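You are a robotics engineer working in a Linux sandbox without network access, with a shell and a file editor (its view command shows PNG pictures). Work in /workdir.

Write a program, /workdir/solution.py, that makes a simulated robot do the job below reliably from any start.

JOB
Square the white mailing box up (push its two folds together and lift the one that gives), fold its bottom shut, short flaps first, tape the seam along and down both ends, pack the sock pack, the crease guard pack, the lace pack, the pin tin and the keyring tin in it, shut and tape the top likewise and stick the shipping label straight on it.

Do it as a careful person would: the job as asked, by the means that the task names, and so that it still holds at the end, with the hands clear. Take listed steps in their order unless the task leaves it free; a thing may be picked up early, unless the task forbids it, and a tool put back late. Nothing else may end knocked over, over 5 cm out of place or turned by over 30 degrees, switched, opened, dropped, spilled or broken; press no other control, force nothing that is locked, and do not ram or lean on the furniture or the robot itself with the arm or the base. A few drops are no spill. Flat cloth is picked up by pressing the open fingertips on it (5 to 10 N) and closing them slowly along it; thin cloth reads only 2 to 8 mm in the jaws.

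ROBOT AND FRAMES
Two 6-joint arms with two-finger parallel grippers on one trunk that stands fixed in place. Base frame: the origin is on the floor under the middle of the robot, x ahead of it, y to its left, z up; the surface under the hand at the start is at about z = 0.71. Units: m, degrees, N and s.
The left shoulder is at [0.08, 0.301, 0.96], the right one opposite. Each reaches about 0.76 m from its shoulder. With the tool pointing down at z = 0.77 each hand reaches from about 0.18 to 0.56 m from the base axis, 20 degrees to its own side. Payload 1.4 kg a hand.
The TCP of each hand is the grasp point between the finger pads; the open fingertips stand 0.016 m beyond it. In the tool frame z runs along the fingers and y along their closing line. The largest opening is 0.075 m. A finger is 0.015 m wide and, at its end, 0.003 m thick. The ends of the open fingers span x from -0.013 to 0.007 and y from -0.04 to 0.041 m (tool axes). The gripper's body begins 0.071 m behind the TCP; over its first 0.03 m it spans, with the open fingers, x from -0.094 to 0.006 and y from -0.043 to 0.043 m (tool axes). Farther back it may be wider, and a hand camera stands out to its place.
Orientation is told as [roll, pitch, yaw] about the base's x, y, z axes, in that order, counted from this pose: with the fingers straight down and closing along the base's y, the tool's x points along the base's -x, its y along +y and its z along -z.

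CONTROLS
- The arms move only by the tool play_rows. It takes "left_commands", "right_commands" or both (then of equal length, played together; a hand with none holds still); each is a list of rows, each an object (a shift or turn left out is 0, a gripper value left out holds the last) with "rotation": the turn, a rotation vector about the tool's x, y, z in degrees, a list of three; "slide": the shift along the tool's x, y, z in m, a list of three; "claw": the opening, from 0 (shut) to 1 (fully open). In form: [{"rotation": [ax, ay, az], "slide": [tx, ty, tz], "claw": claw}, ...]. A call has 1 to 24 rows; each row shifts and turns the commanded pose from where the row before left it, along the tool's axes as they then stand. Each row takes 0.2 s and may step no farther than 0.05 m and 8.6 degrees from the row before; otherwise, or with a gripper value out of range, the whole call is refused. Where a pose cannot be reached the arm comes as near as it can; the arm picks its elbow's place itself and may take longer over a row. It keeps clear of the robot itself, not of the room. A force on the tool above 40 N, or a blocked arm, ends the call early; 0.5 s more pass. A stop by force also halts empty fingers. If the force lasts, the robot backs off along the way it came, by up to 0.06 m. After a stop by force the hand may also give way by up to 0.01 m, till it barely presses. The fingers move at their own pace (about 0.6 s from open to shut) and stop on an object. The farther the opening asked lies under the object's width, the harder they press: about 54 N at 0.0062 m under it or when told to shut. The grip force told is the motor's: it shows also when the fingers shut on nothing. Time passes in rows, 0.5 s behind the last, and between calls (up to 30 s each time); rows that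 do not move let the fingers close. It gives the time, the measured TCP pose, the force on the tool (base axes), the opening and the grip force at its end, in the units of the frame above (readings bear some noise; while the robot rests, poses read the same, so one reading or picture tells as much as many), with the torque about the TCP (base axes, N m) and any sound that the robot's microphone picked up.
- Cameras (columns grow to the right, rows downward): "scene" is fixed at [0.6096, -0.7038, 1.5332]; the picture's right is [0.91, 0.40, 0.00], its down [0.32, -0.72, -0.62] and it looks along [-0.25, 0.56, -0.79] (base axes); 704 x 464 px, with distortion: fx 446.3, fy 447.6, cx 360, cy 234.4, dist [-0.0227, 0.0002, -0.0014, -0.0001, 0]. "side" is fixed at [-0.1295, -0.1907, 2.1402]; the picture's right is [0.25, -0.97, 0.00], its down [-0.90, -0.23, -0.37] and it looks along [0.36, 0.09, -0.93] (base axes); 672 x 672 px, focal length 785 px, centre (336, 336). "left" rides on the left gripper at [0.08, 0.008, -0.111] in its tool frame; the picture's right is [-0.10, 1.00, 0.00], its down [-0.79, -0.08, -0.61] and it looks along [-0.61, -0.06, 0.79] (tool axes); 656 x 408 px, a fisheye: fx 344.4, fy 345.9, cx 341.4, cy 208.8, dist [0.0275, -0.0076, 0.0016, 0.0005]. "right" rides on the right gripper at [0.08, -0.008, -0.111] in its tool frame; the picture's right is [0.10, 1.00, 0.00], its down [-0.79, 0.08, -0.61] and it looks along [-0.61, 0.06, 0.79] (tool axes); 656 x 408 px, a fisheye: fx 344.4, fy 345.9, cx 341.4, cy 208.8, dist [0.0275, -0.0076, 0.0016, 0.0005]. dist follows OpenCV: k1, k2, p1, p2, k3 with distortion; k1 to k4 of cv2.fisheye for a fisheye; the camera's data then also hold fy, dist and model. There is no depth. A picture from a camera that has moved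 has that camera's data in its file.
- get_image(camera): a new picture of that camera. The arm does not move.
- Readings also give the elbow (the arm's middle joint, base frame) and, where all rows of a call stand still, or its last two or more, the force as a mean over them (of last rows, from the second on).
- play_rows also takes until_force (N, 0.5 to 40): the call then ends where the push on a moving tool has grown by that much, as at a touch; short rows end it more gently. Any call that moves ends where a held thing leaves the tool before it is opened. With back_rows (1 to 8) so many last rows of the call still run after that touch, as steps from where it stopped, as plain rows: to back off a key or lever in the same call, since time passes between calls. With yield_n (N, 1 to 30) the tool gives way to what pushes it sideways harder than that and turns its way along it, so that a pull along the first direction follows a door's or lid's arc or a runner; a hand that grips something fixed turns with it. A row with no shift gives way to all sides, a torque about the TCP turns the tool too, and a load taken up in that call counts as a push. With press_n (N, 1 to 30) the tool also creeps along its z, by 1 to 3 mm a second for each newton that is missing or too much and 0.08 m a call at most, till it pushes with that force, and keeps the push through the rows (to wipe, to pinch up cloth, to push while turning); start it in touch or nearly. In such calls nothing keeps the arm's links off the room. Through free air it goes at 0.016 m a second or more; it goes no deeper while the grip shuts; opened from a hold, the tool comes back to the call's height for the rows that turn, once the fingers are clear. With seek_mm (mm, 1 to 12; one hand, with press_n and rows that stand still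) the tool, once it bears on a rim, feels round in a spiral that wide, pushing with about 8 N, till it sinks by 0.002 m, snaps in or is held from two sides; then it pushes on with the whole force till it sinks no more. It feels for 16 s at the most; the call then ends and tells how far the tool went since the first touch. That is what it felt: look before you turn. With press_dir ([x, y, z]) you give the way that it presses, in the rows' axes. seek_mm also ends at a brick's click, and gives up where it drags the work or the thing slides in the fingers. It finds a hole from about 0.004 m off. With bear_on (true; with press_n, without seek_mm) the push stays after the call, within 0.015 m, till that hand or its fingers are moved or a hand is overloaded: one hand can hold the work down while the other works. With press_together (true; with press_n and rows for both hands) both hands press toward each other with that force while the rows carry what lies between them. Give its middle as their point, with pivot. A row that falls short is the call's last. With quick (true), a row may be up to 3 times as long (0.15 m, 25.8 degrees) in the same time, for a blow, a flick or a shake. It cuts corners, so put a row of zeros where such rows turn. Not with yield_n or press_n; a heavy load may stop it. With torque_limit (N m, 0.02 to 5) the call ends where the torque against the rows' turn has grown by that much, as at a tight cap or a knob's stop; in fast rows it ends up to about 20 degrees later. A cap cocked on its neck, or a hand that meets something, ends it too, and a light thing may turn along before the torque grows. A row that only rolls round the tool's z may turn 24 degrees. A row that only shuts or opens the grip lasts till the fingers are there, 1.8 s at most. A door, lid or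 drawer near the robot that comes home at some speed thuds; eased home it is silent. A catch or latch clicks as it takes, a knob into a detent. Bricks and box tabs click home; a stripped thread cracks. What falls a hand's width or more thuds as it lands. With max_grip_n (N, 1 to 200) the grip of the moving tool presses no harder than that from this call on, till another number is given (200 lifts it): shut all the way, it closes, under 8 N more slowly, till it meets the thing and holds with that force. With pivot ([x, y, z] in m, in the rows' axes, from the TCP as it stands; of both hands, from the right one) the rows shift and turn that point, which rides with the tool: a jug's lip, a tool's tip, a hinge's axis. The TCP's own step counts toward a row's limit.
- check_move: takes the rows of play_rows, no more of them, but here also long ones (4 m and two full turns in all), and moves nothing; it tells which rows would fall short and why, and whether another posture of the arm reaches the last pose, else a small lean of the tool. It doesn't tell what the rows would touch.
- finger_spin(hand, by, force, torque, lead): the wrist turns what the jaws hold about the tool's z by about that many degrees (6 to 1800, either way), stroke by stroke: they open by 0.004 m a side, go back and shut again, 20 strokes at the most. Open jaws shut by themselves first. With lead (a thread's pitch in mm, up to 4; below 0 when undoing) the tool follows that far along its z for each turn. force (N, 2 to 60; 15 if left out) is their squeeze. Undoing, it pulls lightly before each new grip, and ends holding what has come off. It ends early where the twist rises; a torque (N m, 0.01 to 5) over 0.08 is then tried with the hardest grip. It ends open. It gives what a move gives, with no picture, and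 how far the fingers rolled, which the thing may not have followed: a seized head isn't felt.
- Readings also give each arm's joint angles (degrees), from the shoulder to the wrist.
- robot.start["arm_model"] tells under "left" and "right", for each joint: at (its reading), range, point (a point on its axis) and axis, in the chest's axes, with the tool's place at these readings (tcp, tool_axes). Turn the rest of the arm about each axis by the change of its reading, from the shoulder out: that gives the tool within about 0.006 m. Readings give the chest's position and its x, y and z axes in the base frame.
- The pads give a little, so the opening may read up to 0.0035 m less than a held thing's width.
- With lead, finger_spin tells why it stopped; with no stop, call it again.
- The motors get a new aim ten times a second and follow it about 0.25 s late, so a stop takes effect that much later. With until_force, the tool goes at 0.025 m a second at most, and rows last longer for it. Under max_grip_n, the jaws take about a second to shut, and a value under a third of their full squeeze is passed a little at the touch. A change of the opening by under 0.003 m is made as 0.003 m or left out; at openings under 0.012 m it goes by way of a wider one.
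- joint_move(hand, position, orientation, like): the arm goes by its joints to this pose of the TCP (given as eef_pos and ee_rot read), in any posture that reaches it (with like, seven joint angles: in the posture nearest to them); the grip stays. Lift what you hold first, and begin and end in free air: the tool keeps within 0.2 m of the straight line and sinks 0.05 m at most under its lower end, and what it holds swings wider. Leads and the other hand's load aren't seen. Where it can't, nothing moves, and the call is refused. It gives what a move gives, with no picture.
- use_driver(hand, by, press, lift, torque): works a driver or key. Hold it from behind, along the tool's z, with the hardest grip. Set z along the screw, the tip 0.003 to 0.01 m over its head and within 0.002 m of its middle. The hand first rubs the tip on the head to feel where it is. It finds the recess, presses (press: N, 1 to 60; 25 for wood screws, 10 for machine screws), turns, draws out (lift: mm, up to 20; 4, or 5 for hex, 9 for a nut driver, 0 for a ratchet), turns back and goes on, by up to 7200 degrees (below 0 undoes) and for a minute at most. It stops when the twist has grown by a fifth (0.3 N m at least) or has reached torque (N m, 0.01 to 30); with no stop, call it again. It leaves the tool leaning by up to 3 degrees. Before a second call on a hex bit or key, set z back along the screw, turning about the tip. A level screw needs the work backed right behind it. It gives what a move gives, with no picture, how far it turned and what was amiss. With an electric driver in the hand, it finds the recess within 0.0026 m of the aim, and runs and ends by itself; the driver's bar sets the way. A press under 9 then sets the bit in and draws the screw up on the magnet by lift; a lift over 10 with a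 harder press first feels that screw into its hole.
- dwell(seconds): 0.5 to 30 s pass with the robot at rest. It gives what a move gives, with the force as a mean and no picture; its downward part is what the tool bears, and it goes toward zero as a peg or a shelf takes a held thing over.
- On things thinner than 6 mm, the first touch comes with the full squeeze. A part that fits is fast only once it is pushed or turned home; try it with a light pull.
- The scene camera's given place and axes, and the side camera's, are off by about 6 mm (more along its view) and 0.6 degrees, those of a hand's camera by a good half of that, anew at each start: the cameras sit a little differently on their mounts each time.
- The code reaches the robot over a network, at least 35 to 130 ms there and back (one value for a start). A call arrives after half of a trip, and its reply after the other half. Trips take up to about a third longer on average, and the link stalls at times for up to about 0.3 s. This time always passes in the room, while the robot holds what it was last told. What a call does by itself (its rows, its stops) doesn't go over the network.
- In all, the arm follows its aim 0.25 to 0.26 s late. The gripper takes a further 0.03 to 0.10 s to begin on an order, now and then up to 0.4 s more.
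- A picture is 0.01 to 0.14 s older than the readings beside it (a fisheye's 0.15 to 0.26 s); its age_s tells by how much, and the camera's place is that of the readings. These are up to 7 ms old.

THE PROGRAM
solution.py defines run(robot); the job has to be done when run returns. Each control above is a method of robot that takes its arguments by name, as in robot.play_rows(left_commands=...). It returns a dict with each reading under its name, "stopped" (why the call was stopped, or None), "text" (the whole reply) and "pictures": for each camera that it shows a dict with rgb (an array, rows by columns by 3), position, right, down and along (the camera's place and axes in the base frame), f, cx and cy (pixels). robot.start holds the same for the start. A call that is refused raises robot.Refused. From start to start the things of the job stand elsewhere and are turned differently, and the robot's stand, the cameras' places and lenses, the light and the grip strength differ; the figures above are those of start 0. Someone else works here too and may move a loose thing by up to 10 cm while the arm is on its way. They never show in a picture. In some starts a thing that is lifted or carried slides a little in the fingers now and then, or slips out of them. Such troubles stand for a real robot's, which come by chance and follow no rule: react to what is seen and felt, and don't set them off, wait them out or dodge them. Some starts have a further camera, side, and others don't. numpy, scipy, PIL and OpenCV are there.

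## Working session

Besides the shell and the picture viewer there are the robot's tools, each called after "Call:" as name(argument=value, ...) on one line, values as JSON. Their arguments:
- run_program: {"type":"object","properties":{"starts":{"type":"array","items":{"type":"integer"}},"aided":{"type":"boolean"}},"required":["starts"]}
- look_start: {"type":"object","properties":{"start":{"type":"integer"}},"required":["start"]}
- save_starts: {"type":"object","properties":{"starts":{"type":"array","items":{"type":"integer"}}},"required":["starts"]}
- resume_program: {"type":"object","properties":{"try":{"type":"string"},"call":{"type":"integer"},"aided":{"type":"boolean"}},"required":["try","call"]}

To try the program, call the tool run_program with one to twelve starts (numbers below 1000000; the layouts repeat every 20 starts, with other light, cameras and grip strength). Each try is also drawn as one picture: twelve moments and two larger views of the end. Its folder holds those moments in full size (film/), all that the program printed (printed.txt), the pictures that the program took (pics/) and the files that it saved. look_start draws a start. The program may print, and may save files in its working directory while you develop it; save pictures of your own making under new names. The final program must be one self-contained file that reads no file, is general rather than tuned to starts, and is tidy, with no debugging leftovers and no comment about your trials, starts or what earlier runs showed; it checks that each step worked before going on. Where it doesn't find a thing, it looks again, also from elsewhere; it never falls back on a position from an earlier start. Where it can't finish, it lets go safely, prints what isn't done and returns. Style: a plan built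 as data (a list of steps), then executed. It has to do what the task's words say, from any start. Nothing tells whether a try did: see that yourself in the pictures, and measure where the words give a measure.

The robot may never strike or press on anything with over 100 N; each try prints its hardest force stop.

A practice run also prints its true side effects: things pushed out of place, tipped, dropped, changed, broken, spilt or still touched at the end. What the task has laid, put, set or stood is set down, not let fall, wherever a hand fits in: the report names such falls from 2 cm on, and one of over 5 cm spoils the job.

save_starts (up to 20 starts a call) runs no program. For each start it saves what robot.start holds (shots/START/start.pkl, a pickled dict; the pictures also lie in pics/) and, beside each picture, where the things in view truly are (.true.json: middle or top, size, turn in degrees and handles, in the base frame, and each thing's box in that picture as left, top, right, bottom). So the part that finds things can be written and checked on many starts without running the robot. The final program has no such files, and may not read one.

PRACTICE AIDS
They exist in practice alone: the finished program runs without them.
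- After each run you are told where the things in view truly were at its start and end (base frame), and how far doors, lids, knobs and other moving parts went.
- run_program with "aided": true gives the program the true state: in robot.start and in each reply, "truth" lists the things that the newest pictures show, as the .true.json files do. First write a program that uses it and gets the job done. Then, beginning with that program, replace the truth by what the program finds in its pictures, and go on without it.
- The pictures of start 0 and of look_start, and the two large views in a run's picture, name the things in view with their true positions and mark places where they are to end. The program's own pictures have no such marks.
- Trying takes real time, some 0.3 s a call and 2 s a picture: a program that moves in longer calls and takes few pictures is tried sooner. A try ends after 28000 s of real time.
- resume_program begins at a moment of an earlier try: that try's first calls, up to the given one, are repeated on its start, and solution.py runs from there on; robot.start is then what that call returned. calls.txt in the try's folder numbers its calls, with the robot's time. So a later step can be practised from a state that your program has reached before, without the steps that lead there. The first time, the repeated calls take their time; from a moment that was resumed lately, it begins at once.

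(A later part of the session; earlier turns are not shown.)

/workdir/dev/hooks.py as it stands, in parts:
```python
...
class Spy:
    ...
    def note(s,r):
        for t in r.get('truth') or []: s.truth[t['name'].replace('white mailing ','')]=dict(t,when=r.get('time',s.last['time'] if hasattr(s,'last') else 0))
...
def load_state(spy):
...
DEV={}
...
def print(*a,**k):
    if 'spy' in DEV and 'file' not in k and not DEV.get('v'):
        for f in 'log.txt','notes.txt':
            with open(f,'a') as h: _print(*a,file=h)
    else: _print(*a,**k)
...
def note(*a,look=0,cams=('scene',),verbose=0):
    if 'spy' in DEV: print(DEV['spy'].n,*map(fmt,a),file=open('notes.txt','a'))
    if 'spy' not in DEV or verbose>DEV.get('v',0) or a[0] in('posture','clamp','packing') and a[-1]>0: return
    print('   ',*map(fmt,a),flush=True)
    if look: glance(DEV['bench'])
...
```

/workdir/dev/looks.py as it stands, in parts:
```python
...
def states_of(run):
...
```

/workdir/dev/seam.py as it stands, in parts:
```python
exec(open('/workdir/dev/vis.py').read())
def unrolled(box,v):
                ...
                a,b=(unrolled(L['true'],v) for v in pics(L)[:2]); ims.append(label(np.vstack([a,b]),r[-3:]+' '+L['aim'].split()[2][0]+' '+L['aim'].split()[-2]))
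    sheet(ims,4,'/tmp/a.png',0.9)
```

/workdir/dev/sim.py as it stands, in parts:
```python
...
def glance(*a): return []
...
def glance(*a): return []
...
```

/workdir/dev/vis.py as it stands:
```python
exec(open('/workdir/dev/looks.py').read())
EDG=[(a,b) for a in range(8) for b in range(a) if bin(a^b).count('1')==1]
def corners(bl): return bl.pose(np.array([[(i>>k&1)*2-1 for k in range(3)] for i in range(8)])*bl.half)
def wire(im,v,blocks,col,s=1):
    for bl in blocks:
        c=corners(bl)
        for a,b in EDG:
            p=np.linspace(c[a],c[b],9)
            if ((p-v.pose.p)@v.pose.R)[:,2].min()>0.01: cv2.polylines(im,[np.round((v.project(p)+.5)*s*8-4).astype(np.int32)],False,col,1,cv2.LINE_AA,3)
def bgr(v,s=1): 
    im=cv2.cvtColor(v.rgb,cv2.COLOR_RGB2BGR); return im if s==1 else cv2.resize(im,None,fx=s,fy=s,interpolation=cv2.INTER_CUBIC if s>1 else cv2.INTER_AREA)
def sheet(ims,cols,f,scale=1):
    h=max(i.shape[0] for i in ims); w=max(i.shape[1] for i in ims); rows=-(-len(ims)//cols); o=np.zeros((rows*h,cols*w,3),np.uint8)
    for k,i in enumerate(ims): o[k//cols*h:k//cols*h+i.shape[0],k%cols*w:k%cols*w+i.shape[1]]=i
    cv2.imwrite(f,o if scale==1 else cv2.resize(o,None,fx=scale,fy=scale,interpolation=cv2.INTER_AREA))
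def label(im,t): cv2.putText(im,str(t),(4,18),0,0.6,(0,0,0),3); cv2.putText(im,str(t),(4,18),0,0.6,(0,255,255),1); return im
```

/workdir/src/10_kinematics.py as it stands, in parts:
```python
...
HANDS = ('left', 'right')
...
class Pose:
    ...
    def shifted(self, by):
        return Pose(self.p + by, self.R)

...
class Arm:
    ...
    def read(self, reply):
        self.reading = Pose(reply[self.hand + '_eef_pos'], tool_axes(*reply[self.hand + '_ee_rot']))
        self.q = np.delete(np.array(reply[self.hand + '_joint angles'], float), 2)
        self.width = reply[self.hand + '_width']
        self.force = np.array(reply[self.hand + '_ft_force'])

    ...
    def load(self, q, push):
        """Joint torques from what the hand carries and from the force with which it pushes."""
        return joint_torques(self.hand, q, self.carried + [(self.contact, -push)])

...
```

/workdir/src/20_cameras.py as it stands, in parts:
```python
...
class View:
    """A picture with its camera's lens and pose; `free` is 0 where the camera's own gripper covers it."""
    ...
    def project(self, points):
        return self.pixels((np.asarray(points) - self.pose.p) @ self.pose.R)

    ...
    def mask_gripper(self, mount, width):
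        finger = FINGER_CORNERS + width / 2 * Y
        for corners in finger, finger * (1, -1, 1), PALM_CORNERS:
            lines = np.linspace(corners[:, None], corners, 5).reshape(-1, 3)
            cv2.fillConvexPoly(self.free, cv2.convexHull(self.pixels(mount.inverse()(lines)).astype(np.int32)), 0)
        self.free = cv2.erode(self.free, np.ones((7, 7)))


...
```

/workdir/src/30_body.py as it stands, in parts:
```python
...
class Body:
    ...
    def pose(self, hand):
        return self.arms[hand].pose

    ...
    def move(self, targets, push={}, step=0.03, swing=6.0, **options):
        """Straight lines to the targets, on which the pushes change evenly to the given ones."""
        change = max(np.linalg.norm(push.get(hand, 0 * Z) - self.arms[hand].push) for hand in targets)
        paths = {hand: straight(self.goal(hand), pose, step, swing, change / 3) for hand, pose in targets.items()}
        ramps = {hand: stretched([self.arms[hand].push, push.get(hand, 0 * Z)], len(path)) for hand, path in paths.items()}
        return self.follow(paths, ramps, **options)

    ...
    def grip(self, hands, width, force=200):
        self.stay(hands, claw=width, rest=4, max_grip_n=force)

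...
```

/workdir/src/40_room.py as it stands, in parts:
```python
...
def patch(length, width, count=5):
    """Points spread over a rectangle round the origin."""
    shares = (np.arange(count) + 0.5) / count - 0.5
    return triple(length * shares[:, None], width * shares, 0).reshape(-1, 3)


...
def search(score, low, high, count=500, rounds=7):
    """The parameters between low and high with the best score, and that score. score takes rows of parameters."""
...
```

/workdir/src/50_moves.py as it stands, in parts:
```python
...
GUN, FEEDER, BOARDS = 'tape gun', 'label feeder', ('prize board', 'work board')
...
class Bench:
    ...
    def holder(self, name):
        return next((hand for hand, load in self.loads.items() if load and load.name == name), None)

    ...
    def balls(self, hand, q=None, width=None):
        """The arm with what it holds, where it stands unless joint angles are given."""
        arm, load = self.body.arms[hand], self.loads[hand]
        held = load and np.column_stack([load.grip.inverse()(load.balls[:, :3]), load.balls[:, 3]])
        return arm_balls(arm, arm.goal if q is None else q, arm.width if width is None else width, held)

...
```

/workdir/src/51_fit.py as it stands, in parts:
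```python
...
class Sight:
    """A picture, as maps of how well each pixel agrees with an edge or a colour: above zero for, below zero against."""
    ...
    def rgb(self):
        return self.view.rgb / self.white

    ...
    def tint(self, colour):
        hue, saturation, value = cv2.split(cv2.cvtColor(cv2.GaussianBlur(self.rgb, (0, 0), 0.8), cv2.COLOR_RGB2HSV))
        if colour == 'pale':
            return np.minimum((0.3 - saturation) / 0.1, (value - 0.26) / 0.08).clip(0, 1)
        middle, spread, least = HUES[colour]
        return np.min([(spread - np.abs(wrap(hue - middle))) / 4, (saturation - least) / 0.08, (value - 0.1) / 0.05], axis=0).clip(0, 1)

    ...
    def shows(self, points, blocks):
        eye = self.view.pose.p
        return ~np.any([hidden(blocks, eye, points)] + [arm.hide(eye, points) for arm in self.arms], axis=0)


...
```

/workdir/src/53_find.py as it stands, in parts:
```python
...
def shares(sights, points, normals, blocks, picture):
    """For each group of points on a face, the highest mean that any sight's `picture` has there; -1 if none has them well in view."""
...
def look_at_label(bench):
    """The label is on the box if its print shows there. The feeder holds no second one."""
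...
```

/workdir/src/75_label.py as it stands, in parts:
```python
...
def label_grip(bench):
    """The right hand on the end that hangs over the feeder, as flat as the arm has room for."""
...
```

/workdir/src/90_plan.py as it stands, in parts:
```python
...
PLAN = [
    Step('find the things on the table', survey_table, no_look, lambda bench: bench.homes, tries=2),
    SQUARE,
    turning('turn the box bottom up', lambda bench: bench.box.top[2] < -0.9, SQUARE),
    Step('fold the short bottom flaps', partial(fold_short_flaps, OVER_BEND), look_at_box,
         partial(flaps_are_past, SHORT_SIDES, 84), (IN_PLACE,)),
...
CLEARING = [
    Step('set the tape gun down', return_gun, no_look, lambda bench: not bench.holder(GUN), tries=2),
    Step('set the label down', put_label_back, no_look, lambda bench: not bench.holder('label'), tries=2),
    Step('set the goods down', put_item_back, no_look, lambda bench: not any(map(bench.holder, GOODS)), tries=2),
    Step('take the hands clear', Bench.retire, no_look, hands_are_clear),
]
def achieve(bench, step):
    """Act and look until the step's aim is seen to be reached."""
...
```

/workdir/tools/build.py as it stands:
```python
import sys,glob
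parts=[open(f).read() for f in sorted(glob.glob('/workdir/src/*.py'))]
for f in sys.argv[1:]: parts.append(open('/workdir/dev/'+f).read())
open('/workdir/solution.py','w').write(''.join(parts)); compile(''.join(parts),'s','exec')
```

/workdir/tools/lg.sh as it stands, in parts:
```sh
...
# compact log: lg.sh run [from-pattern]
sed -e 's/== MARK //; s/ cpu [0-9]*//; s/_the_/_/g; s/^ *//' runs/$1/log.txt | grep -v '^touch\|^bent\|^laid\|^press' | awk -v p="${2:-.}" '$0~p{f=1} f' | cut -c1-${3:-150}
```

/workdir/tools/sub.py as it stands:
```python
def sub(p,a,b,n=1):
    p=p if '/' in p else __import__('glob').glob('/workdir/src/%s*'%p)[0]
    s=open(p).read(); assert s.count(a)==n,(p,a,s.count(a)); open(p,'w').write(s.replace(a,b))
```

View /tmp/m.png

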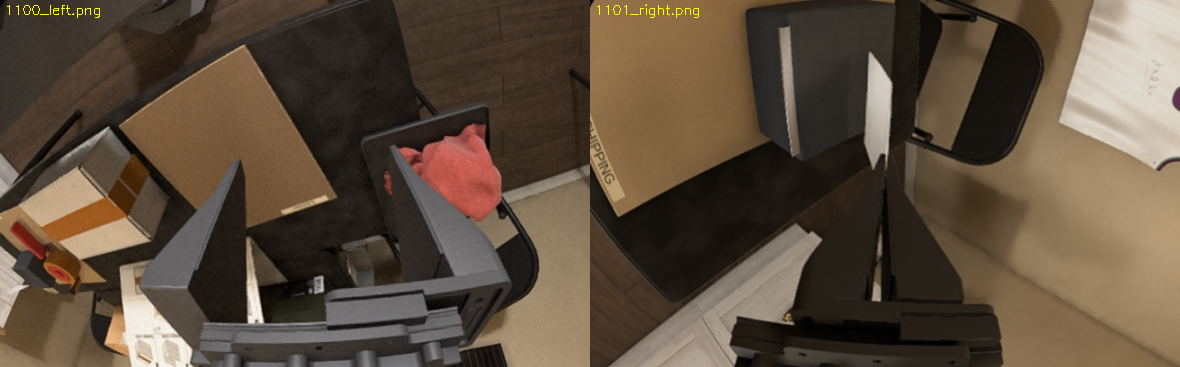

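```bash
cd /workdir; export MALLOC_TRIM_THRESHOLD_=500000000 MALLOC_MMAP_THRESHOLD_=500000000; cat dev/looks.py | head -40; cat runs/097_start235/pics/1101_right.json | head -c 900; echo; grep -n "class Sight" -A48 src/51_fit.py | cut -c1-170; grep -n "def look" -A22 src/30_body.py | cut -c1-170
```

```text
exec(open('/workdir/dev/env.py').read())
def renew(n,t):
    if n=='box':
        if not hasattr(t,'bare'): t.bare=np.zeros(len(SEAM),bool)
        return t
    if n in GOODS: return Item(GOODS[n],abs(t.size[1]-GOODS[n].size[1])>1e-4).at(t.pose)
    if n in BOARDS: return board(*2*t.parts[0].half[:2]).at(t.pose)
    return {GUN:GUN_SHAPE,FEEDER:FEEDER_SHAPE,'leaflet':LEAFLET_SHAPE,'table':TABLE_SHAPE}[n].at(t.pose)
def bench_of(L):
    body=Body.__new__(Body); body.arms=L['arms']; b=Bench(body); b.things=dict(L['things']); b.loads=dict(L['loads']); return b
def read_looks(run):
    d=glob.glob('/workdir/runs/%s*'%run)[0]; files=[f for f in sorted(glob.glob(d+'/pics/*.png'),key=lambda f:int(os.path.basename(f).split('_')[0])) if not os.path.basename(f).startswith('000_')]; out=[]
    with open(d+'/looks.log','rb') as h:
        while True:
            try: L=_U(h).load()
            except EOFError: break
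            vs=[]
            for m in L['views']:
                v=View.__new__(View); v.__dict__.update(m); v.focal,v.centre,v.dist=map(np.float32,(v.focal,v.centre,v.dist)); v.file=files[v.index]; assert v.name in v.file,(v.name,v.file); vs.append(v)
            L['views']=vs; out.append(L); L['things']={n:renew(n,t) for n,t in L['things'].items()}
            if L['kind']=='survey': L['true']={n:renew(n,t) for n,t in L['true'].items() if t}
            elif L['kind'] in('find','confirm','wide') and L['true']: L['true']=renew(L['name'],L['true'])
    return out
def pics(L):
    for v in L['views']:
        v.rgb=cv2.cvtColor(cv2.imread(v.file),cv2.COLOR_BGR2RGB); v.free=np.ones(v.rgb.shape[:2],np.float32)
        if v.name in HANDS: v.mask_gripper(L['arms'][v.name].mount,v.state[v.name][1])
    return L['views']
def states_of(run):
    import io
    d=glob.glob('/workdir/runs/%s*'%run)[0]; times={round(float(l.split()[1]),1) for l in open(d+'/calls.txt') if l.split()[0].isdigit()}; best=None
    def records(f,keep):
        rec=[]
        with open(f,'rb') as h:
            while True:
                try: r=pickle.load(h); rec.append(r if keep else r[:3])
                except Exception: break
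        return rec
    for f in sorted(glob.glob('/workdir/state/*.log'))[::-1][:int(os.environ.get("LOGS",14))]:
        rec=records(f,0); sc=sum(round(r[1],1) in times for r in rec)-3*sum(round(r[1],1) not in times for r in rec)
{"position": [0.3307, -0.4657, 0.9701], "right": [0.6399, 0.0598, 0.7662], "down": [-0.4956, -0.7299, 0.4708], "along": [0.5874, -0.6809, -0.4374], "f": 344.4, "cx": 341.4, "cy": 208.8, "fy": 345.9, "dist": [0.0275, -0.0076, 0.0016, 0.0005], "model": "fisheye", "age_s": 0.236}
13:class Sight:
14-    """A picture, as maps of how well each pixel agrees with an edge or a colour: above zero for, below zero against."""
15-
16-    def __init__(self, view, arms=()):
17-        self.view, self.arms, self.maps = view, arms, {}
18-        self.white = np.float32(CARD_WHITE * np.percentile((view.rgb / CARD_WHITE).max(axis=2), 97))
19-
20-    @property
21-    def rgb(self):
22-        return self.view.rgb / self.white
23-
24-    def edge_maps(self, shrink):
25-        soft = cv2.GaussianBlur(np.sqrt(self.rgb), (0, 0), 0.5 * shrink + 0.3)[::shrink, ::shrink]
26-        dx, dy = (1000 * cv2.Sobel(soft, cv2.CV_32F, *order) for order in ((1, 0), (0, 1)))
27-        found = cv2.Canny(dx.astype(np.int16), dy.astype(np.int16), 90, 170, L2gradient=True) > 0
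28-        direction = angle_of(np.sum(dy * dy - dx * dx, axis=2), np.sum(-2 * dx * dy, axis=2)) / 2
29-        maps = []
30-        for angle in np.arange(EDGE_BINS) * 180 / EDGE_BINS:
31-            others = ~(found & (np.abs(wrap(direction - angle, 180)) < 16))
32-            near = np.exp(-np.minimum(cv2.distanceTransform(others.astype(np.uint8), cv2.DIST_L2, 3) / 2, 4) ** 2)
33-            maps.append(near - 0.2 - 0.6 * cv2.blur(near, (25, 25)))
34-        return np.array(maps)
35-
36-    def tint(self, colour):
37-        hue, saturation, value = cv2.split(cv2.cvtColor(cv2.GaussianBlur(self.rgb, (0, 0), 0.8), cv2.COLOR_RGB2HSV))
38-        if colour == 'pale':
39-            return np.minimum((0.3 - saturation) / 0.1, (value - 0.26) / 0.08).clip(0, 1)
40-        middle, spread, least = HUES[colour]
41-        return np.min([(spread - np.abs(wrap(hue - middle))) / 4, (saturation - least) / 0.08, (value - 0.1) / 0.05], axis=0).clip(0, 1)
42-
43-    def read(self, colour, shrink, pixels, layer=0):
44-        """The map of a colour, or without a colour the edge map of each layer's direction, at these pixels."""
45-        if (colour, shrink) not in self.maps:
46-            maps = cv2.GaussianBlur(self.tint(colour), (0, 0), shrink)[None, ::shrink, ::shrink] - 0.5 if colour else self.edge_maps(shrink)
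47-            self.maps[colour, shrink] = np.pad(np.int8(np.round(127 * maps * self.view.free[::shrink, ::shrink])), ((0, 0), (1, 1), (1, 1)))
48-        maps = self.maps[colour, shrink]
49-        columns, rows = ((pixels[..., k] / shrink + 1.5).clip(0, maps.shape[2 - k] - 1).astype(int) for k in (0, 1))
50-        return maps[layer, rows, columns] / np.float32(127)
51-
52-    def shows(self, points, blocks):
53-        eye = self.view.pose.p
54-        return ~np.any([hidden(blocks, eye, points)] + [arm.hide(eye, points) for arm in self.arms], axis=0)
55-
56-
57-class Match:
58-    """What some pictures ought to show of a thing among other blocks.
59-
60-    The box is shaded too unevenly for its colour to be more than a rough guide."""
61-
189:    def look(self, name):
190-        return self.view(name, self.robot.get_image(camera=name))
191-
192-
193-def placed(hand, x, y, z, roll=0.0, pitch=0.0, yaw=0.0):
194-    """A pose given for the left hand, mirrored for the right one."""
195-    s = SIDE[hand]
196-    return Pose((x, s * y, z), tool_axes(s * roll, pitch, s * yaw))
197-
198-
199-OUTER_VIEWS = [(0.30, 0.42, 0.98, 0, 0, 0), (0.38, 0.44, 0.91, 0, 10, -55), (0.30, 0.32, 0.92, -40, -15, -30),
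200-               (0.39, 0.36, 0.90, 10, 8, 25), (0.33, 0.36, 1.08, 0, -45, -25)]
201-INNER_VIEWS = [(0.30, 0.10, 0.98, 0, 0, 0), (0.33, 0.05, 0.91, -5, 0, -85), (0.33, 0.24, 0.98, 35, -25, 10),
202-               (0.35, 0.10, 0.90, 5, 0, 35), (0.30, 0.12, 0.95, -35, -10, 10)]
203-REST = (0.27, 0.45, 0.99, 0, -5, -15)
204-
205-
206-def survey(body, shift):
207-    """Photograph the table from many postures, all shifted alike, and calibrate the arms anew by it. Gives the pictures."""
208-    shots = []
209-    for arm in body.arms.values():
210-        arm.mount = None
211-    body.swing({hand: placed(hand, *REST) for hand in HANDS}, claw=0.075)
```

```bash
cd /workdir; export MALLOC_TRIM_THRESHOLD_=500000000 MALLOC_MMAP_THRESHOLD_=500000000; sed -n 40,70p dev/looks.py; grep -n "def view" -A22 src/30_body.py | cut -c1-170; grep -n "class View" -A40 src/20_cameras.py | cut -c1-170
```

```text
        rec=records(f,0); sc=sum(round(r[1],1) in times for r in rec)-3*sum(round(r[1],1) not in times for r in rec)
        if best is None or sc>best[0]: best=(sc,f)
    return {r[2]:(r[1],(lambda b:lambda:_U(io.BytesIO(b)).load()[1]['bench'])(r[3])) for r in records(best[1],1)}
def tape_trace(S,a,z):
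    for n in range(a,z+1):
        if n in S:
            b=S[n][1](); arm=b.body.arms['left']; r=b.body.arms['right']; ins=b.box.pose.inverse(); f=lambda p:((ins(p)-DECK*Z)*1000).round().astype(int)
            g=(ins@arm.pose@TAPING_GRIP.inverse()); lead=angle_of(-g.R[2,0],-g.R[0,0])
            print(n,'aim',f(arm.target(arm.contact)),'at',f(arm.pose(arm.contact)),'lead %.0f'%lead,'push',(ins.R@arm.push).round(1),'F',(ins.R@arm.force).round(),'w%.1f'%(arm.width*1000),'R',(ins.R@r.miss*1000).round().astype(int),b.body.heard[:22] if b.body.heard!='None' else '')
def sights_of(L,scene=False):
    b=bench_of(L); out=[]
    for v in pics(L):
        if v.name in HANDS or scene: out.append(Sight(v,[b.balls(h,*v.state[h]) for h in HANDS]))
    return b,out
RUNS=sorted(os.path.basename(os.path.dirname(f)) for f in glob.glob('/workdir/runs/*/looks.log'))
def err(t,true,period=180):
    d=(t.pose.p-true.pose.p)*1000; return '%4.0f %4.0f %3.0f %5.1f'%(*d,0 if getattr(t,'round',0) else wrap(heading(t.pose.axis(0))-heading(true.pose.axis(0)),period))
181:    def view(self, name, reply):
182-        view = View(name, reply['pictures'][name])
183-        if name in HANDS:
184-            arm = self.arms[name]
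185-            view.mask_gripper(arm.mount or arm.reading.inverse() @ view.pose, arm.width)
186-            view.pose = arm.pose @ arm.mount if arm.mount else view.pose
187-        return view
188-
189-    def look(self, name):
190-        return self.view(name, self.robot.get_image(camera=name))
191-
192-
193-def placed(hand, x, y, z, roll=0.0, pitch=0.0, yaw=0.0):
194-    """A pose given for the left hand, mirrored for the right one."""
195-    s = SIDE[hand]
196-    return Pose((x, s * y, z), tool_axes(s * roll, pitch, s * yaw))
197-
198-
199-OUTER_VIEWS = [(0.30, 0.42, 0.98, 0, 0, 0), (0.38, 0.44, 0.91, 0, 10, -55), (0.30, 0.32, 0.92, -40, -15, -30),
200-               (0.39, 0.36, 0.90, 10, 8, 25), (0.33, 0.36, 1.08, 0, -45, -25)]
201-INNER_VIEWS = [(0.30, 0.10, 0.98, 0, 0, 0), (0.33, 0.05, 0.91, -5, 0, -85), (0.33, 0.24, 0.98, 35, -25, 10),
202-               (0.35, 0.10, 0.90, 5, 0, 35), (0.30, 0.12, 0.95, -35, -10, 10)]
203-REST = (0.27, 0.45, 0.99, 0, -5, -15)
10:class View:
11-    """A picture with its camera's lens and pose; `free` is 0 where the camera's own gripper covers it."""
12-
13-    def __init__(self, name, data):
14-        self.name = name
15-        self.rgb = np.ascontiguousarray(data['rgb'])
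16-        u, _, vt = np.linalg.svd(np.column_stack([data['right'], data['down'], data['along']]))
17-        self.pose = Pose(data['position'], u @ vt)
18-        self.focal, self.centre = np.float32([(data['f'], data.get('fy', data['f'])), (data['cx'], data['cy'])])
19-        self.dist = np.float32(data.get('dist', np.zeros(5)))
20-        self.fisheye = data.get('model') == 'fisheye'
21-        self.free = np.ones(self.rgb.shape[:2], np.float32)
22-
23-    def pixels(self, local):
24-        x, y, z = local[..., 0], local[..., 1], local[..., 2]
25-        k = self.dist
26-        if self.fisheye:
27-            r = np.hypot(x, y) + 1e-9
28-            t = np.arctan2(r, z)
29-            t2 = np.minimum(t * t, 2.5)
30-            gain = t * (1 + t2 * (k[0] + t2 * (k[1] + t2 * (k[2] + t2 * k[3])))) / r
31-            u, v = x * gain, y * gain
32-        else:
33-            z = np.maximum(z, 1e-3)
34-            x, y = x / z, y / z
35-            r2 = np.minimum(x * x + y * y, 2.5)
36-            gain = 1 + r2 * (k[0] + r2 * (k[1] + r2 * k[4]))
37-            u = x * gain + 2 * k[2] * x * y + k[3] * (r2 + 2 * x * x)
38-            v = y * gain + k[2] * (r2 + 2 * y * y) + 2 * k[3] * x * y
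39-        return np.stack([u, v], axis=-1) * self.focal + self.centre
40-
41-    def project(self, points):
42-        return self.pixels((np.asarray(points) - self.pose.p) @ self.pose.R)
43-
44-    def bearings(self, pixels):
45-        """Unit rays through pixels, in the camera's axes."""
46-        want = (np.asarray(pixels, float) - self.centre) / self.focal
47-        guess = want.copy()
48-        for _ in range(8):
49-            r = np.linalg.norm(guess, axis=-1, keepdims=True) + 1e-9
50-            rays = np.concatenate([guess * np.sin(r) / r, np.cos(r)] if self.fisheye else [guess, np.ones_like(r)], axis=-1)
```

```bash
cd /workdir; export MALLOC_TRIM_THRESHOLD_=500000000 MALLOC_MMAP_THRESHOLD_=500000000; cat > dev/f1.py <<'E'
exec(open('/workdir/dev/vis.py').read())
import re,json
os.environ['LOGS']='40'
ims=[]
for run in sys.argv[1:]:
    d=glob.glob('/workdir/runs/%s*'%run)[0]
    files=[f for f in sorted(glob.glob(d+'/pics/*.png'),key=lambda f:int(os.path.basename(f).split('_')[0])) if not os.path.basename(f).startswith('000_')]
    C=[l.split() for l in open(d+'/calls.txt') if l.split()[0].isdigit()]
    gi=[c for c in C if c[3]=='get_image']; gi=gi[len(gi)-len(files):] if len(gi)>len(files) else gi
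    S=states_of(run); log=open(d+'/log.txt').read()
    m=re.search(r'take_the_label#0[^=]*?    feeder (\S+)\n== MARK \S+ call (\d+) time ([\d.]+)',log); t=float(m[3])
    k=max(i for i,c in enumerate(gi) if float(c[1])<=t+0.01)
    n=min(S,key=lambda n:abs(S[n][0]-t)); b=S[n][1]()
    spots=b.things[FEEDER].pose(patch(0.06,0.05)+0.015*X); out=[]
    for f in files[k-1:k+1]:
        name=f.split('_')[-1][:-4]; data=json.load(open(f[:-4]+'.json')); data['rgb']=cv2.cvtColor(cv2.imread(f),cv2.COLOR_BGR2RGB)
        v=View(name,data); arm=b.body.arms[name]; v.mask_gripper(arm.mount,arm.width); v.pose=arm.pose@arm.mount
        s=Sight(v,[b.balls(h) for h in HANDS])
        out.append((name,round(float(shares([s],spots[None],Z,[],lambda s:s.tint('pale'))[0]),2)))
        im=bgr(v)
        for p,ok in zip(v.project(spots),s.shows(spots,[])): cv2.circle(im,tuple(p.round().astype(int).tolist()),1,(0,255,0) if ok else (0,0,255),-1)
        if name=='right' or len(sys.argv)<3: ims.append(label(im,run))
    print(run,m[1],out)
sheet(ims,4 if len(ims)>2 else 2,'/tmp/a.png',0.5 if len(ims)>2 else 0.9)
E
python3 dev/f1.py 097_start235; cp /tmp/a.png /tmp/b.png; python3 dev/f1.py 094_start223 094_start225 094_start228 094_start229 094_start231 094_start232 094_start233 094_start235 094_start237 094_start239 092_start202 092_start207
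```

```text
097_start235 0.9928 [('left', -1.0), ('right', -1.0)]
094_start223 0 [('left', -1.0), ('right', 0.97)]
094_start225 0.01229 [('right', 1.0), ('left', -1.0)]
094_start228 0 [('left', -1.0), ('right', 1.0)]
094_start229 0.01173 [('left', -1.0), ('right', 1.0)]
094_start231 0.0004036 [('left', -1.0), ('right', 1.0)]
094_start232 -1 [('left', -1.0), ('right', 0.95)]
094_start233 0 [('left', -1.0), ('right', 0.99)]
094_start235 0 [('right', 1.0), ('left', -1.0)]
094_start237 0 [('left', -1.0), ('right', 1.0)]
094_start239 0 [('left', -1.0), ('right', 1.0)]
092_start202 0.03 [('left', -1.0), ('right', 1.0)]
092_start207 0.0234 [('left', -1.0), ('right', 1.0)]
```

View /tmp/b.png

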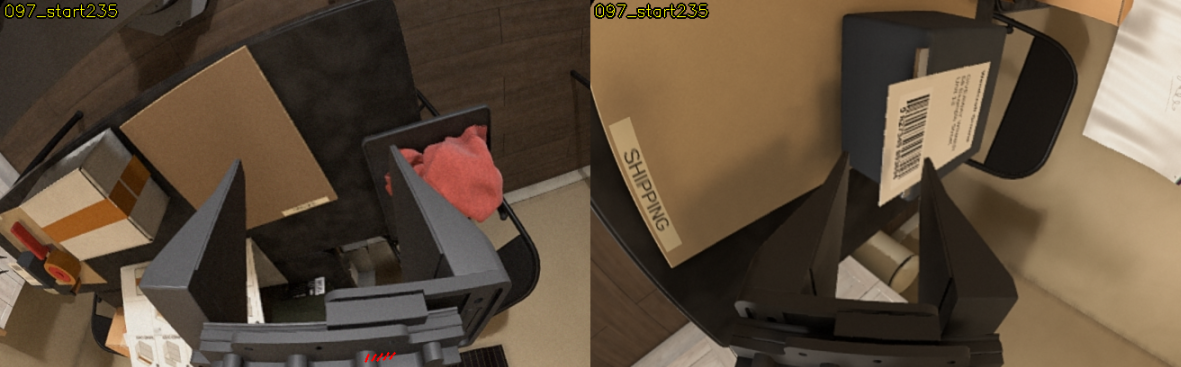

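View /tmp/a.png

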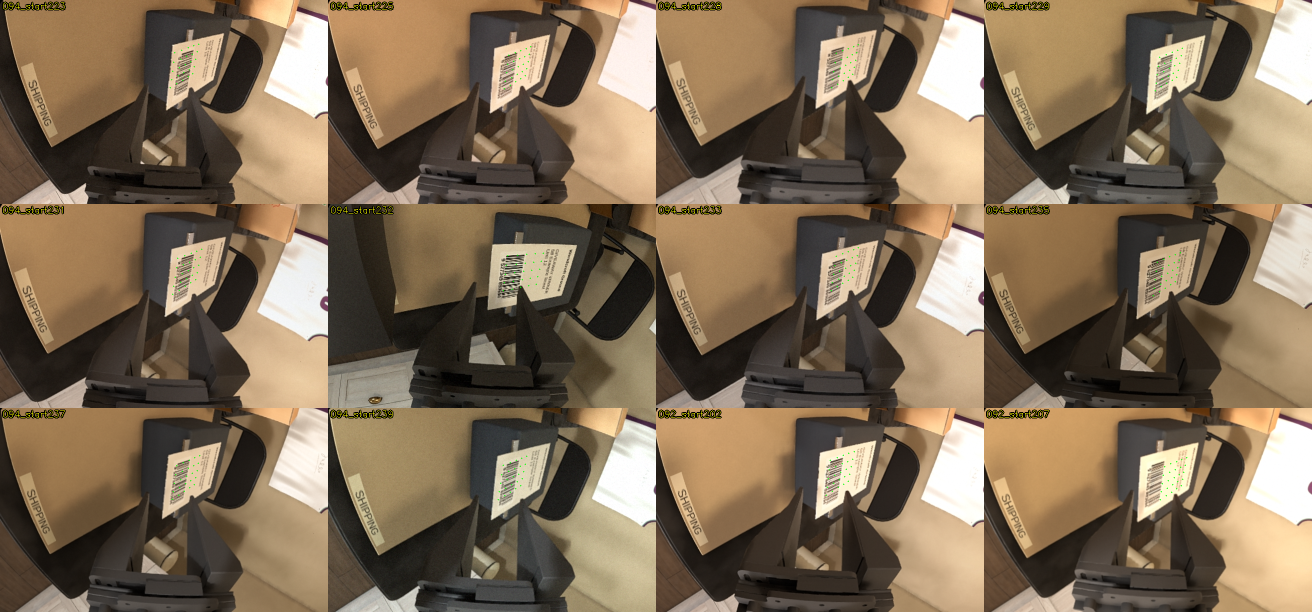

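```bash
cd /workdir; export MALLOC_TRIM_THRESHOLD_=500000000 MALLOC_MMAP_THRESHOLD_=500000000; sed -i 's/<=t+0.01/<=t+0.5/; s/^os.environ\[.LOGS.\]=.40./os.environ.setdefault("LOGS","40")/' dev/f1.py; LOGS=1 python3 dev/f1.py 097_start235; cp /tmp/a.png /tmp/b.png; python3 dev/f1.py 094_start223 094_start225 094_start228 094_start229 094_start231 094_start232 094_start233 094_start235 094_start237 094_start239 092_start202 092_start207
```

```text
097_start235 0.9928 [('left', 1.0), ('right', 0.53)]
094_start223 0 [('left', -1.0), ('right', 0.61)]
094_start225 0.01229 [('left', -1.0), ('right', 0.88)]
094_start228 0 [('left', -1.0), ('right', 0.96)]
094_start229 0.01173 [('left', -1.0), ('right', 0.77)]
094_start231 0.0004036 [('left', -1.0), ('right', 0.69)]
094_start232 -1 [('left', -1.0), ('right', 0.49)]
094_start233 0 [('left', -1.0), ('right', 0.67)]
094_start235 0 [('left', -1.0), ('right', 0.55)]
094_start237 0 [('left', -1.0), ('right', 0.66)]
094_start239 0 [('left', -1.0), ('right', 0.68)]
092_start202 0.03 [('left', -1.0), ('right', 0.75)]
092_start207 0.0234 [('left', -1.0), ('right', 0.79)]
```

View /tmp/b.png

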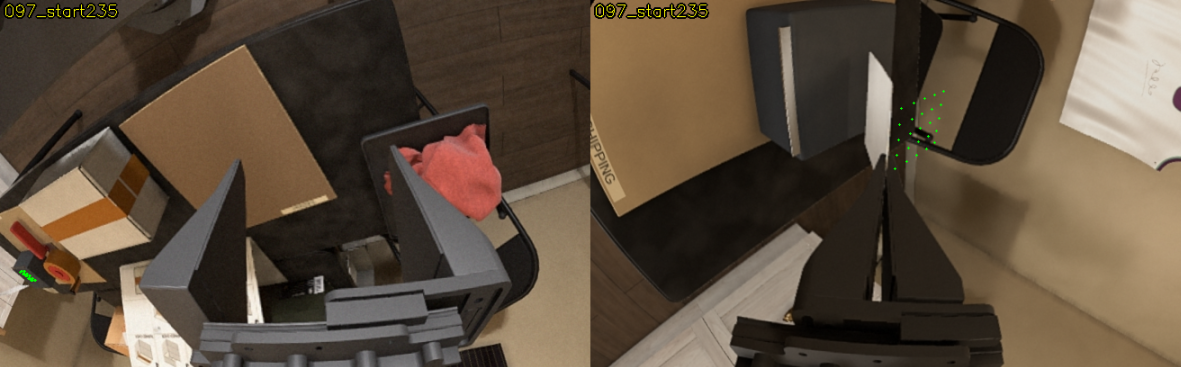

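View /tmp/a.png

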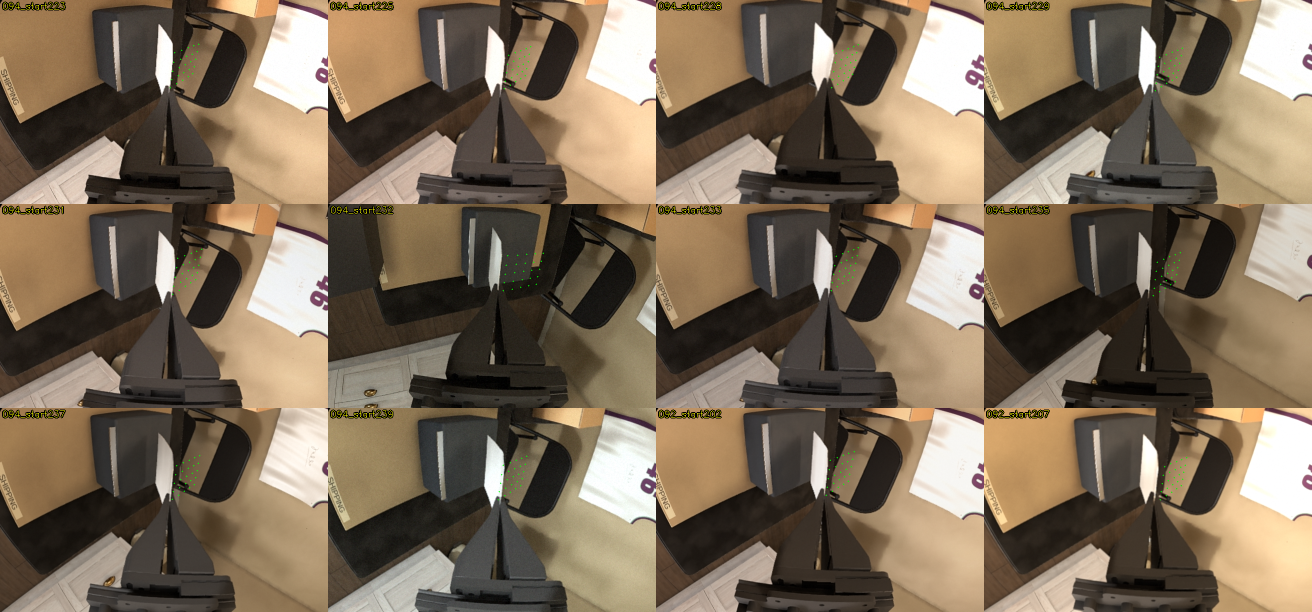

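```bash
cd /workdir; export MALLOC_TRIM_THRESHOLD_=500000000 MALLOC_MMAP_THRESHOLD_=500000000; python3 - <<'E'
s=open('dev/f1.py').read()
s=s.replace("n=min(S,key=lambda n:abs(S[n][0]-t)); b=S[n][1]()","n=min(S,key=lambda n:abs(S[n][0]-t)); b=S[min(j for j in S if j>n)][1]()")
s=s.replace("lambda s:s.tint('pale'))[0]),2)))","lambda s:s.rgb.min(axis=2))[0]),2)))")
open('dev/f1.py','w').write(s)
s=s.replace("<=t+0.5","<=t+0.01").replace("b=S[min(j for j in S if j>n)][1]()","b=S[n-8][1]()")
open('dev/f2.py','w').write(s)
E
R="094_start223 094_start225 094_start228 094_start229 094_start231 094_start232 094_start233 094_start235 094_start237 094_start239 092_start202 092_start207"; python3 dev/f2.py $R; python3 dev/f1.py $R
```

```text
094_start223 0 [('left', -1.0), ('right', 0.61)]
094_start225 0.01229 [('right', 0.73), ('left', -1.0)]
094_start228 0 [('left', -1.0), ('right', 0.63)]
094_start229 0.01173 [('left', -1.0), ('right', 0.7)]
094_start231 0.0004036 [('left', -1.0), ('right', 0.63)]
094_start223 0 [('left', -1.0), ('right', 0.19)]
094_start225 0.01229 [('left', -1.0), ('right', 0.21)]
094_start228 0 [('left', -1.0), ('right', 0.19)]
094_start229 0.01173 [('left', -1.0), ('right', 0.19)]
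094_start231 0.0004036 [('left', -1.0), ('right', 0.19)]
094_start232 -1 [('left', -1.0), ('right', -1.0)]
094_start233 0 [('left', -1.0), ('right', 0.17)]
094_start235 0 [('left', -1.0), ('right', 0.18)]
094_start237 0 [('left', -1.0), ('right', 0.17)]
094_start239 0 [('left', -1.0), ('right', 0.16)]
092_start202 0.03 [('left', -1.0), ('right', 0.19)]
092_start207 0.0234 [('left', -1.0), ('right', 0.21)]Traceback (most recent call last):
  File "/workdir/dev/f2.py", line 13, in <module>
    n=min(S,key=lambda n:abs(S[n][0]-t)); b=S[n-8][1]()
                                            ~^^^^^
KeyError: 1072
```

View /tmp/a.png

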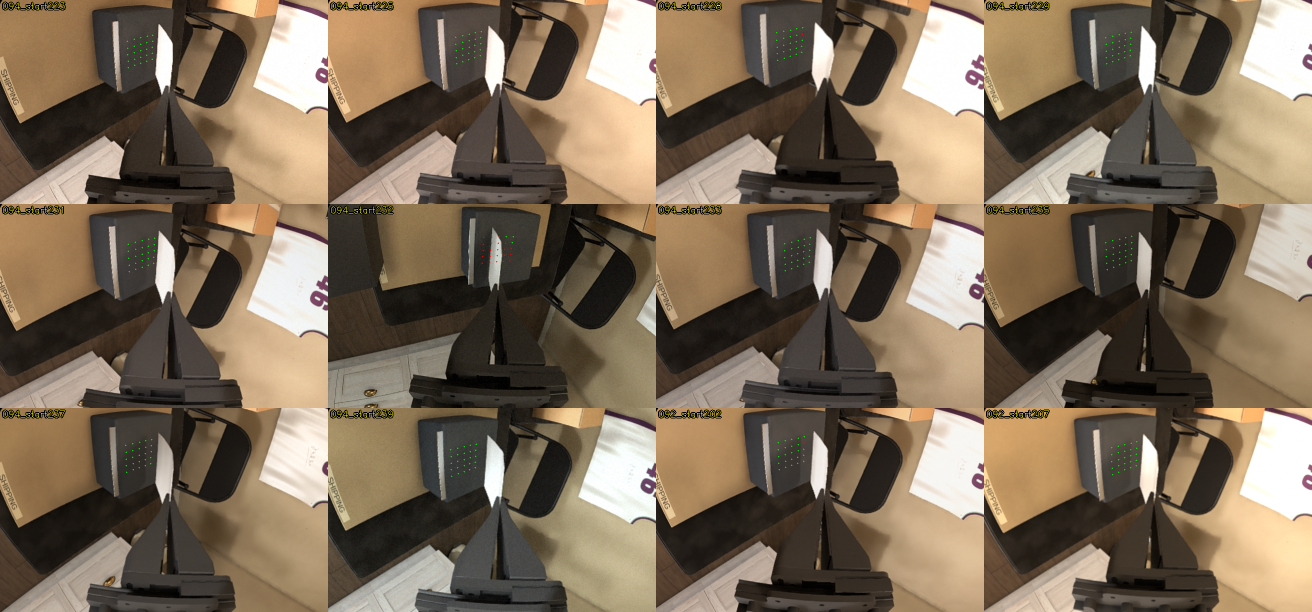

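```bash
cd /workdir; python3 - <<'E'
import sys; sys.path.insert(0,'/workdir/tools')
from sub import sub
sub('53',"""    pale = shares(glance(bench), spots[None], Z, [], lambda sight: sight.tint('pale'))[0]
    note('feeder', pale) #DEV
    if pale > 0.5:
""","""    white = shares(glance(bench, ['right'], 'label'), spots[None], Z, [], lambda sight: np.float32(sight.rgb.min(axis=2) > 0.4))[0]
    note('feeder', white) #DEV
    if white > 0.6:
""")
E
cat > dev/probe_lab.py <<'E'
def run(robot):
    spy=Spy(robot); body,extra=load_state(spy); bench=extra['bench']; DEV.update(spy=spy,bench=bench,aim='')
    if bench.holder('label'):
        achieve(bench,CLEARING[1])
        body.grip(['right'],0); body.move({'right':label_grip(bench).shifted(0.11*Z)},step=0.008,rest=2) if 0 else None
        achieve(bench,CLEARING[3])
        achieve(bench,PLAN[-1])
    else: look_at_label(bench)
    for st in CLEARING: achieve(bench,st)
    print('labelled',bench.labelled)
E
sed -i '/if 0 else None/d' dev/probe_lab.py; python3 tools/build.py hooks.py probe_lab.py
```

```text
(no output)
```

Call:
resume_program(try="094_start235", call=1010, aided=true)

```text
start 235: the program ran to its end; ended at 2078 s after 62 calls; force stops 0; side effects: none; picture: runs/098_start235/film.png
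truly, at the start (base frame, m): white mailing box middle [0.433, -0.039, 0.712], turned -100.0 degrees; sock pack middle [0.332, 0.197, 0.735], turned 95.0 degrees; white mailing box inside top [0.389, -0.032, 0.798], turned -100.0 degrees; crease guard pack middle [0.427, 0.201, 0.733], turned 95.0 degrees; lace pack middle [0.517, 0.205, 0.729], turned 95.0 degrees; pin tin middle [0.36, 0.32, 0.729], turned 95.0 degrees; keyring tin middle [0.475, 0.326, 0.727], turned 95.0 degrees; shipping label middle [0.467, -0.559, 0.791], turned -96.0 degrees; white mailing box back bottom flap middle [0.312, -0.191, 0.722], turned to 0.0 degrees (shut 90.0, open 0.0); white mailing box back wall middle [0.404, -0.207, 0.722], turned to 178.0 degrees (shut 90.0, open 0.0); white mailing box right bottom flap middle [0.31, -0.226, 0.715], turned to -0.0 degrees (shut 90.0, open 0.0); white mailing box front bottom flap middle [0.341, -0.023, 0.712], turned to 0.0 degrees (shut 90.0, open 0.0); white mailing box back top flap middle [0.497, -0.223, 0.722], turned to 0.0 degrees (shut 90.0, open 0.0); white mailing box left bottom flap middle [0.35, 0.011, 0.719], turned to 0.0 degrees (shut 90.0, open 0.0); white mailing box left wall middle [0.439, -0.005, 0.719], turned to 2.0 degrees (shut 90.0, open 0.0); white mailing box front top flap middle [0.526, -0.055, 0.712], turned to 0.0 degrees (shut 90.0, open 0.0)
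truly, at the end (base frame, m): white mailing box middle [0.449, -0.02, 0.762], turned -90.0 degrees; shipping label middle [0.408, -0.021, 0.815], turned -1.0 degrees; tan work board middle [0.471, -0.487, 0.713], turned -96.0 degrees; red tape gun middle [0.486, -0.416, 0.745], turned -6.0 degrees; label feeder middle [0.495, -0.562, 0.753], turned -96.0 degrees; prize board middle [0.422, 0.254, 0.713], turned 95.0 degrees; white mailing box right wall middle [0.362, -0.143, 0.762], turned to 88.9 degrees (shut 90.0, open 0.0); white mailing box right top flap middle [0.361, -0.1, 0.809], turned to 89.9 degrees (shut 90.0, open 0.0); red t-shirt middle [0.574, 0.579, 0.75], its own corners (two of the hem, then the upper outer ends) [[0.655, 0.534, 0.716], [0.487, 0.509, 0.726], [0.51, 0.566, 0.715], [0.61, 0.579, 0.715]], the middle of its top edge [0.487, 0.639, 0.72], 19% lying open; white mailing box left wall middle [0.361, 0.1, 0.762], turned to 88.9 degrees (shut 90.0, open 0.0); white mailing box left top flap middle [0.362, 0.057, 0.809], turned to 90.7 degrees (shut 90.0, open 0.0)
truly, parts that move: white mailing box back bottom flap turns from 90 (shut) to 0 (open) degrees: 0 at the start, 0 to 0 on the way, 0 at the end; white mailing box back wall turns from 90 (shut) to 0 (open) degrees: 178 at the start, 91.1 to 178 on the way, 91.1 at the end; white mailing box right bottom flap turns from 90 (shut) to 0 (open) degrees: -0 at the start, -0 to -0 on the way, -0 at the end; white mailing box front bottom flap turns from 90 (shut) to 0 (open) degrees: 0 at the start, 0 to 0 on the way, 0 at the end; white mailing box back top flap turns from 90 (shut) to 0 (open) degrees: 0 at the start, 0 to 90.3 on the way, 90.2 at the end; white mailing box left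 bottom flap turns from 90 (shut) to 0 (open) degrees: 0 at the start, 0 to 0 on the way, 0 at the end; white mailing box left wall turns from 90 (shut) to 0 (open) degrees: 2 at the start, 2 to 88.9 on the way, 88.9 at the end; white mailing box front top flap turns from 90 (shut) to 0 (open) degrees: 0 at the start, 0 to 90.2 on the way, 90.2 at the end
== RESUMED 1010
```

```bash
cd /workdir; export MALLOC_TRIM_THRESHOLD_=500000000 MALLOC_MMAP_THRESHOLD_=500000000; cut -c1-150 runs/098_start235/log.txt; python3 tools/final.py; wc solution.py; sed -n 1,25p dev/t33.py | cut -c1-200
```

```text
== MARK set_the_label_down#0 call 1010 time 1959.1 cpu 1
== MARK take_the_hands_clear#0 call 1014 time 1967.2 cpu 1
== MARK take_the_label#0 call 1015 time 1972.2 cpu 1
    find #0 label feeder 0.468 -0.562 0.791 yaw -5.9 q 0.31 w 183 err 0 1 -0 1.1
    feeder 0
== MARK stick_the_label_on#0 call 1034 time 2002.5 cpu 3
    find #3 box 0.358 -0.018 0.764 yaw 90.6 cor 91 top [-0.  0.  1.] 90,90,90,90 90,90,90,90 q 0.33 w 441 err -4 3 1 0.5 cor -0 fl -1,0,-0,-0
    print 0.2126
== MARK take_the_hands_clear#0 call 1071 time 2074.0 cpu 8
labelled True
unused arg no_look bench
unused arg likelihood blocks
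unused arg likelihood blocks
unused const BY_THE_ROLL
twice []
unknown []
2733 lines; longest 145 over 150: 0
  2733  16248 133781 solution.py
exec(open('/workdir/dev/sim.py').read())
for k in map(int,sys.argv[1:]):
    dry_job(layout(k)); print(k,' || '.join(o.strip()[:110] for o in OUT if o.startswith(('NO','STOP')) or 'apart' in o),flush=True)
pickle.dump(CUR['views'],open('/tmp/v_%s.pkl'%sys.argv[1],'wb'))
```

```bash
cd /workdir; export MALLOC_TRIM_THRESHOLD_=500000000 MALLOC_MMAP_THRESHOLD_=500000000; grep -n "BY_THE_ROLL" src/*.py solution.py | cut -c1-200; (timeout 550 python3 dev/t33.py 0 12 7 > /tmp/t1.txt 2>&1 &) ; timeout 550 python3 dev/t33.py 3 5 18 2>&1 | cut -c1-600; sleep 5; cut -c1-600 /tmp/t1.txt
```

```text
src/65_tape.py:20:LEFT_TAPING, LIFTING, BY_THE_ROLL, RIGHT_TAPING = range(4)
solution.py:2167:LEFT_TAPING, LIFTING, BY_THE_ROLL, RIGHT_TAPING = range(4)
3 take the tape gun in the left hand: apart -9 || take the tape gun in the right hand: apart -8 || put the tape gun back: apart -6 jr 4 || take the tape gun in the left hand: apart -10 || take the tape gun in the right hand: apart -8 || put the tape gun back: apart -7 jr 4
5 take the tape gun in the left hand: apart -11 || take the tape gun in the right hand: apart -8 || put the tape gun back: apart -5 || take the tape gun in the left hand: apart -10 || take the tape gun in the right hand: apart -8 || put the tape gun back: apart -7
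18 take the tape gun in the left hand: apart -10 || take the tape gun in the right hand: apart -8 || put the tape gun back: apart -7 || take the tape gun in the left hand: apart -10 || take the tape gun in the right hand: apart -8 || put the tape gun back: apart -8
0 take the tape gun in the left hand: apart -9 || take the tape gun in the right hand: apart -9 || put the tape gun back: apart -8 || take the tape gun in the left hand: apart -9 || take the tape gun in the right hand: apart -8 || put the tape gun back: apart -8
12 take the tape gun in the left hand: apart -10 kr30@0.85 5 || take the tape gun in the right hand: apart -8 || put the tape gun back: apart -7 || take the tape gun in the left hand: apart -11 || take the tape gun in the right hand: apart -10 || put the tape gun back: apart -8
7 take the tape gun in the left hand: apart -11 jr 3 || take the tape gun in the right hand: apart -8 || put the tape gun back: apart -8 jr -1 || take the tape gun in the left hand: apart -12 jr 3 || take the tape gun in the right hand: apart -8 || put the tape gun back: apart -6 jr -1
```

```bash
cd /workdir; rm -rf src_099; cp -r src src_099; cp solution.py solution_099.py; df -h /workdir | tail -1; du -sh state runs
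```

```text
/dev/vda        252G  5.9G   76G   8% /
1.8G	state
2.6G	runs
```

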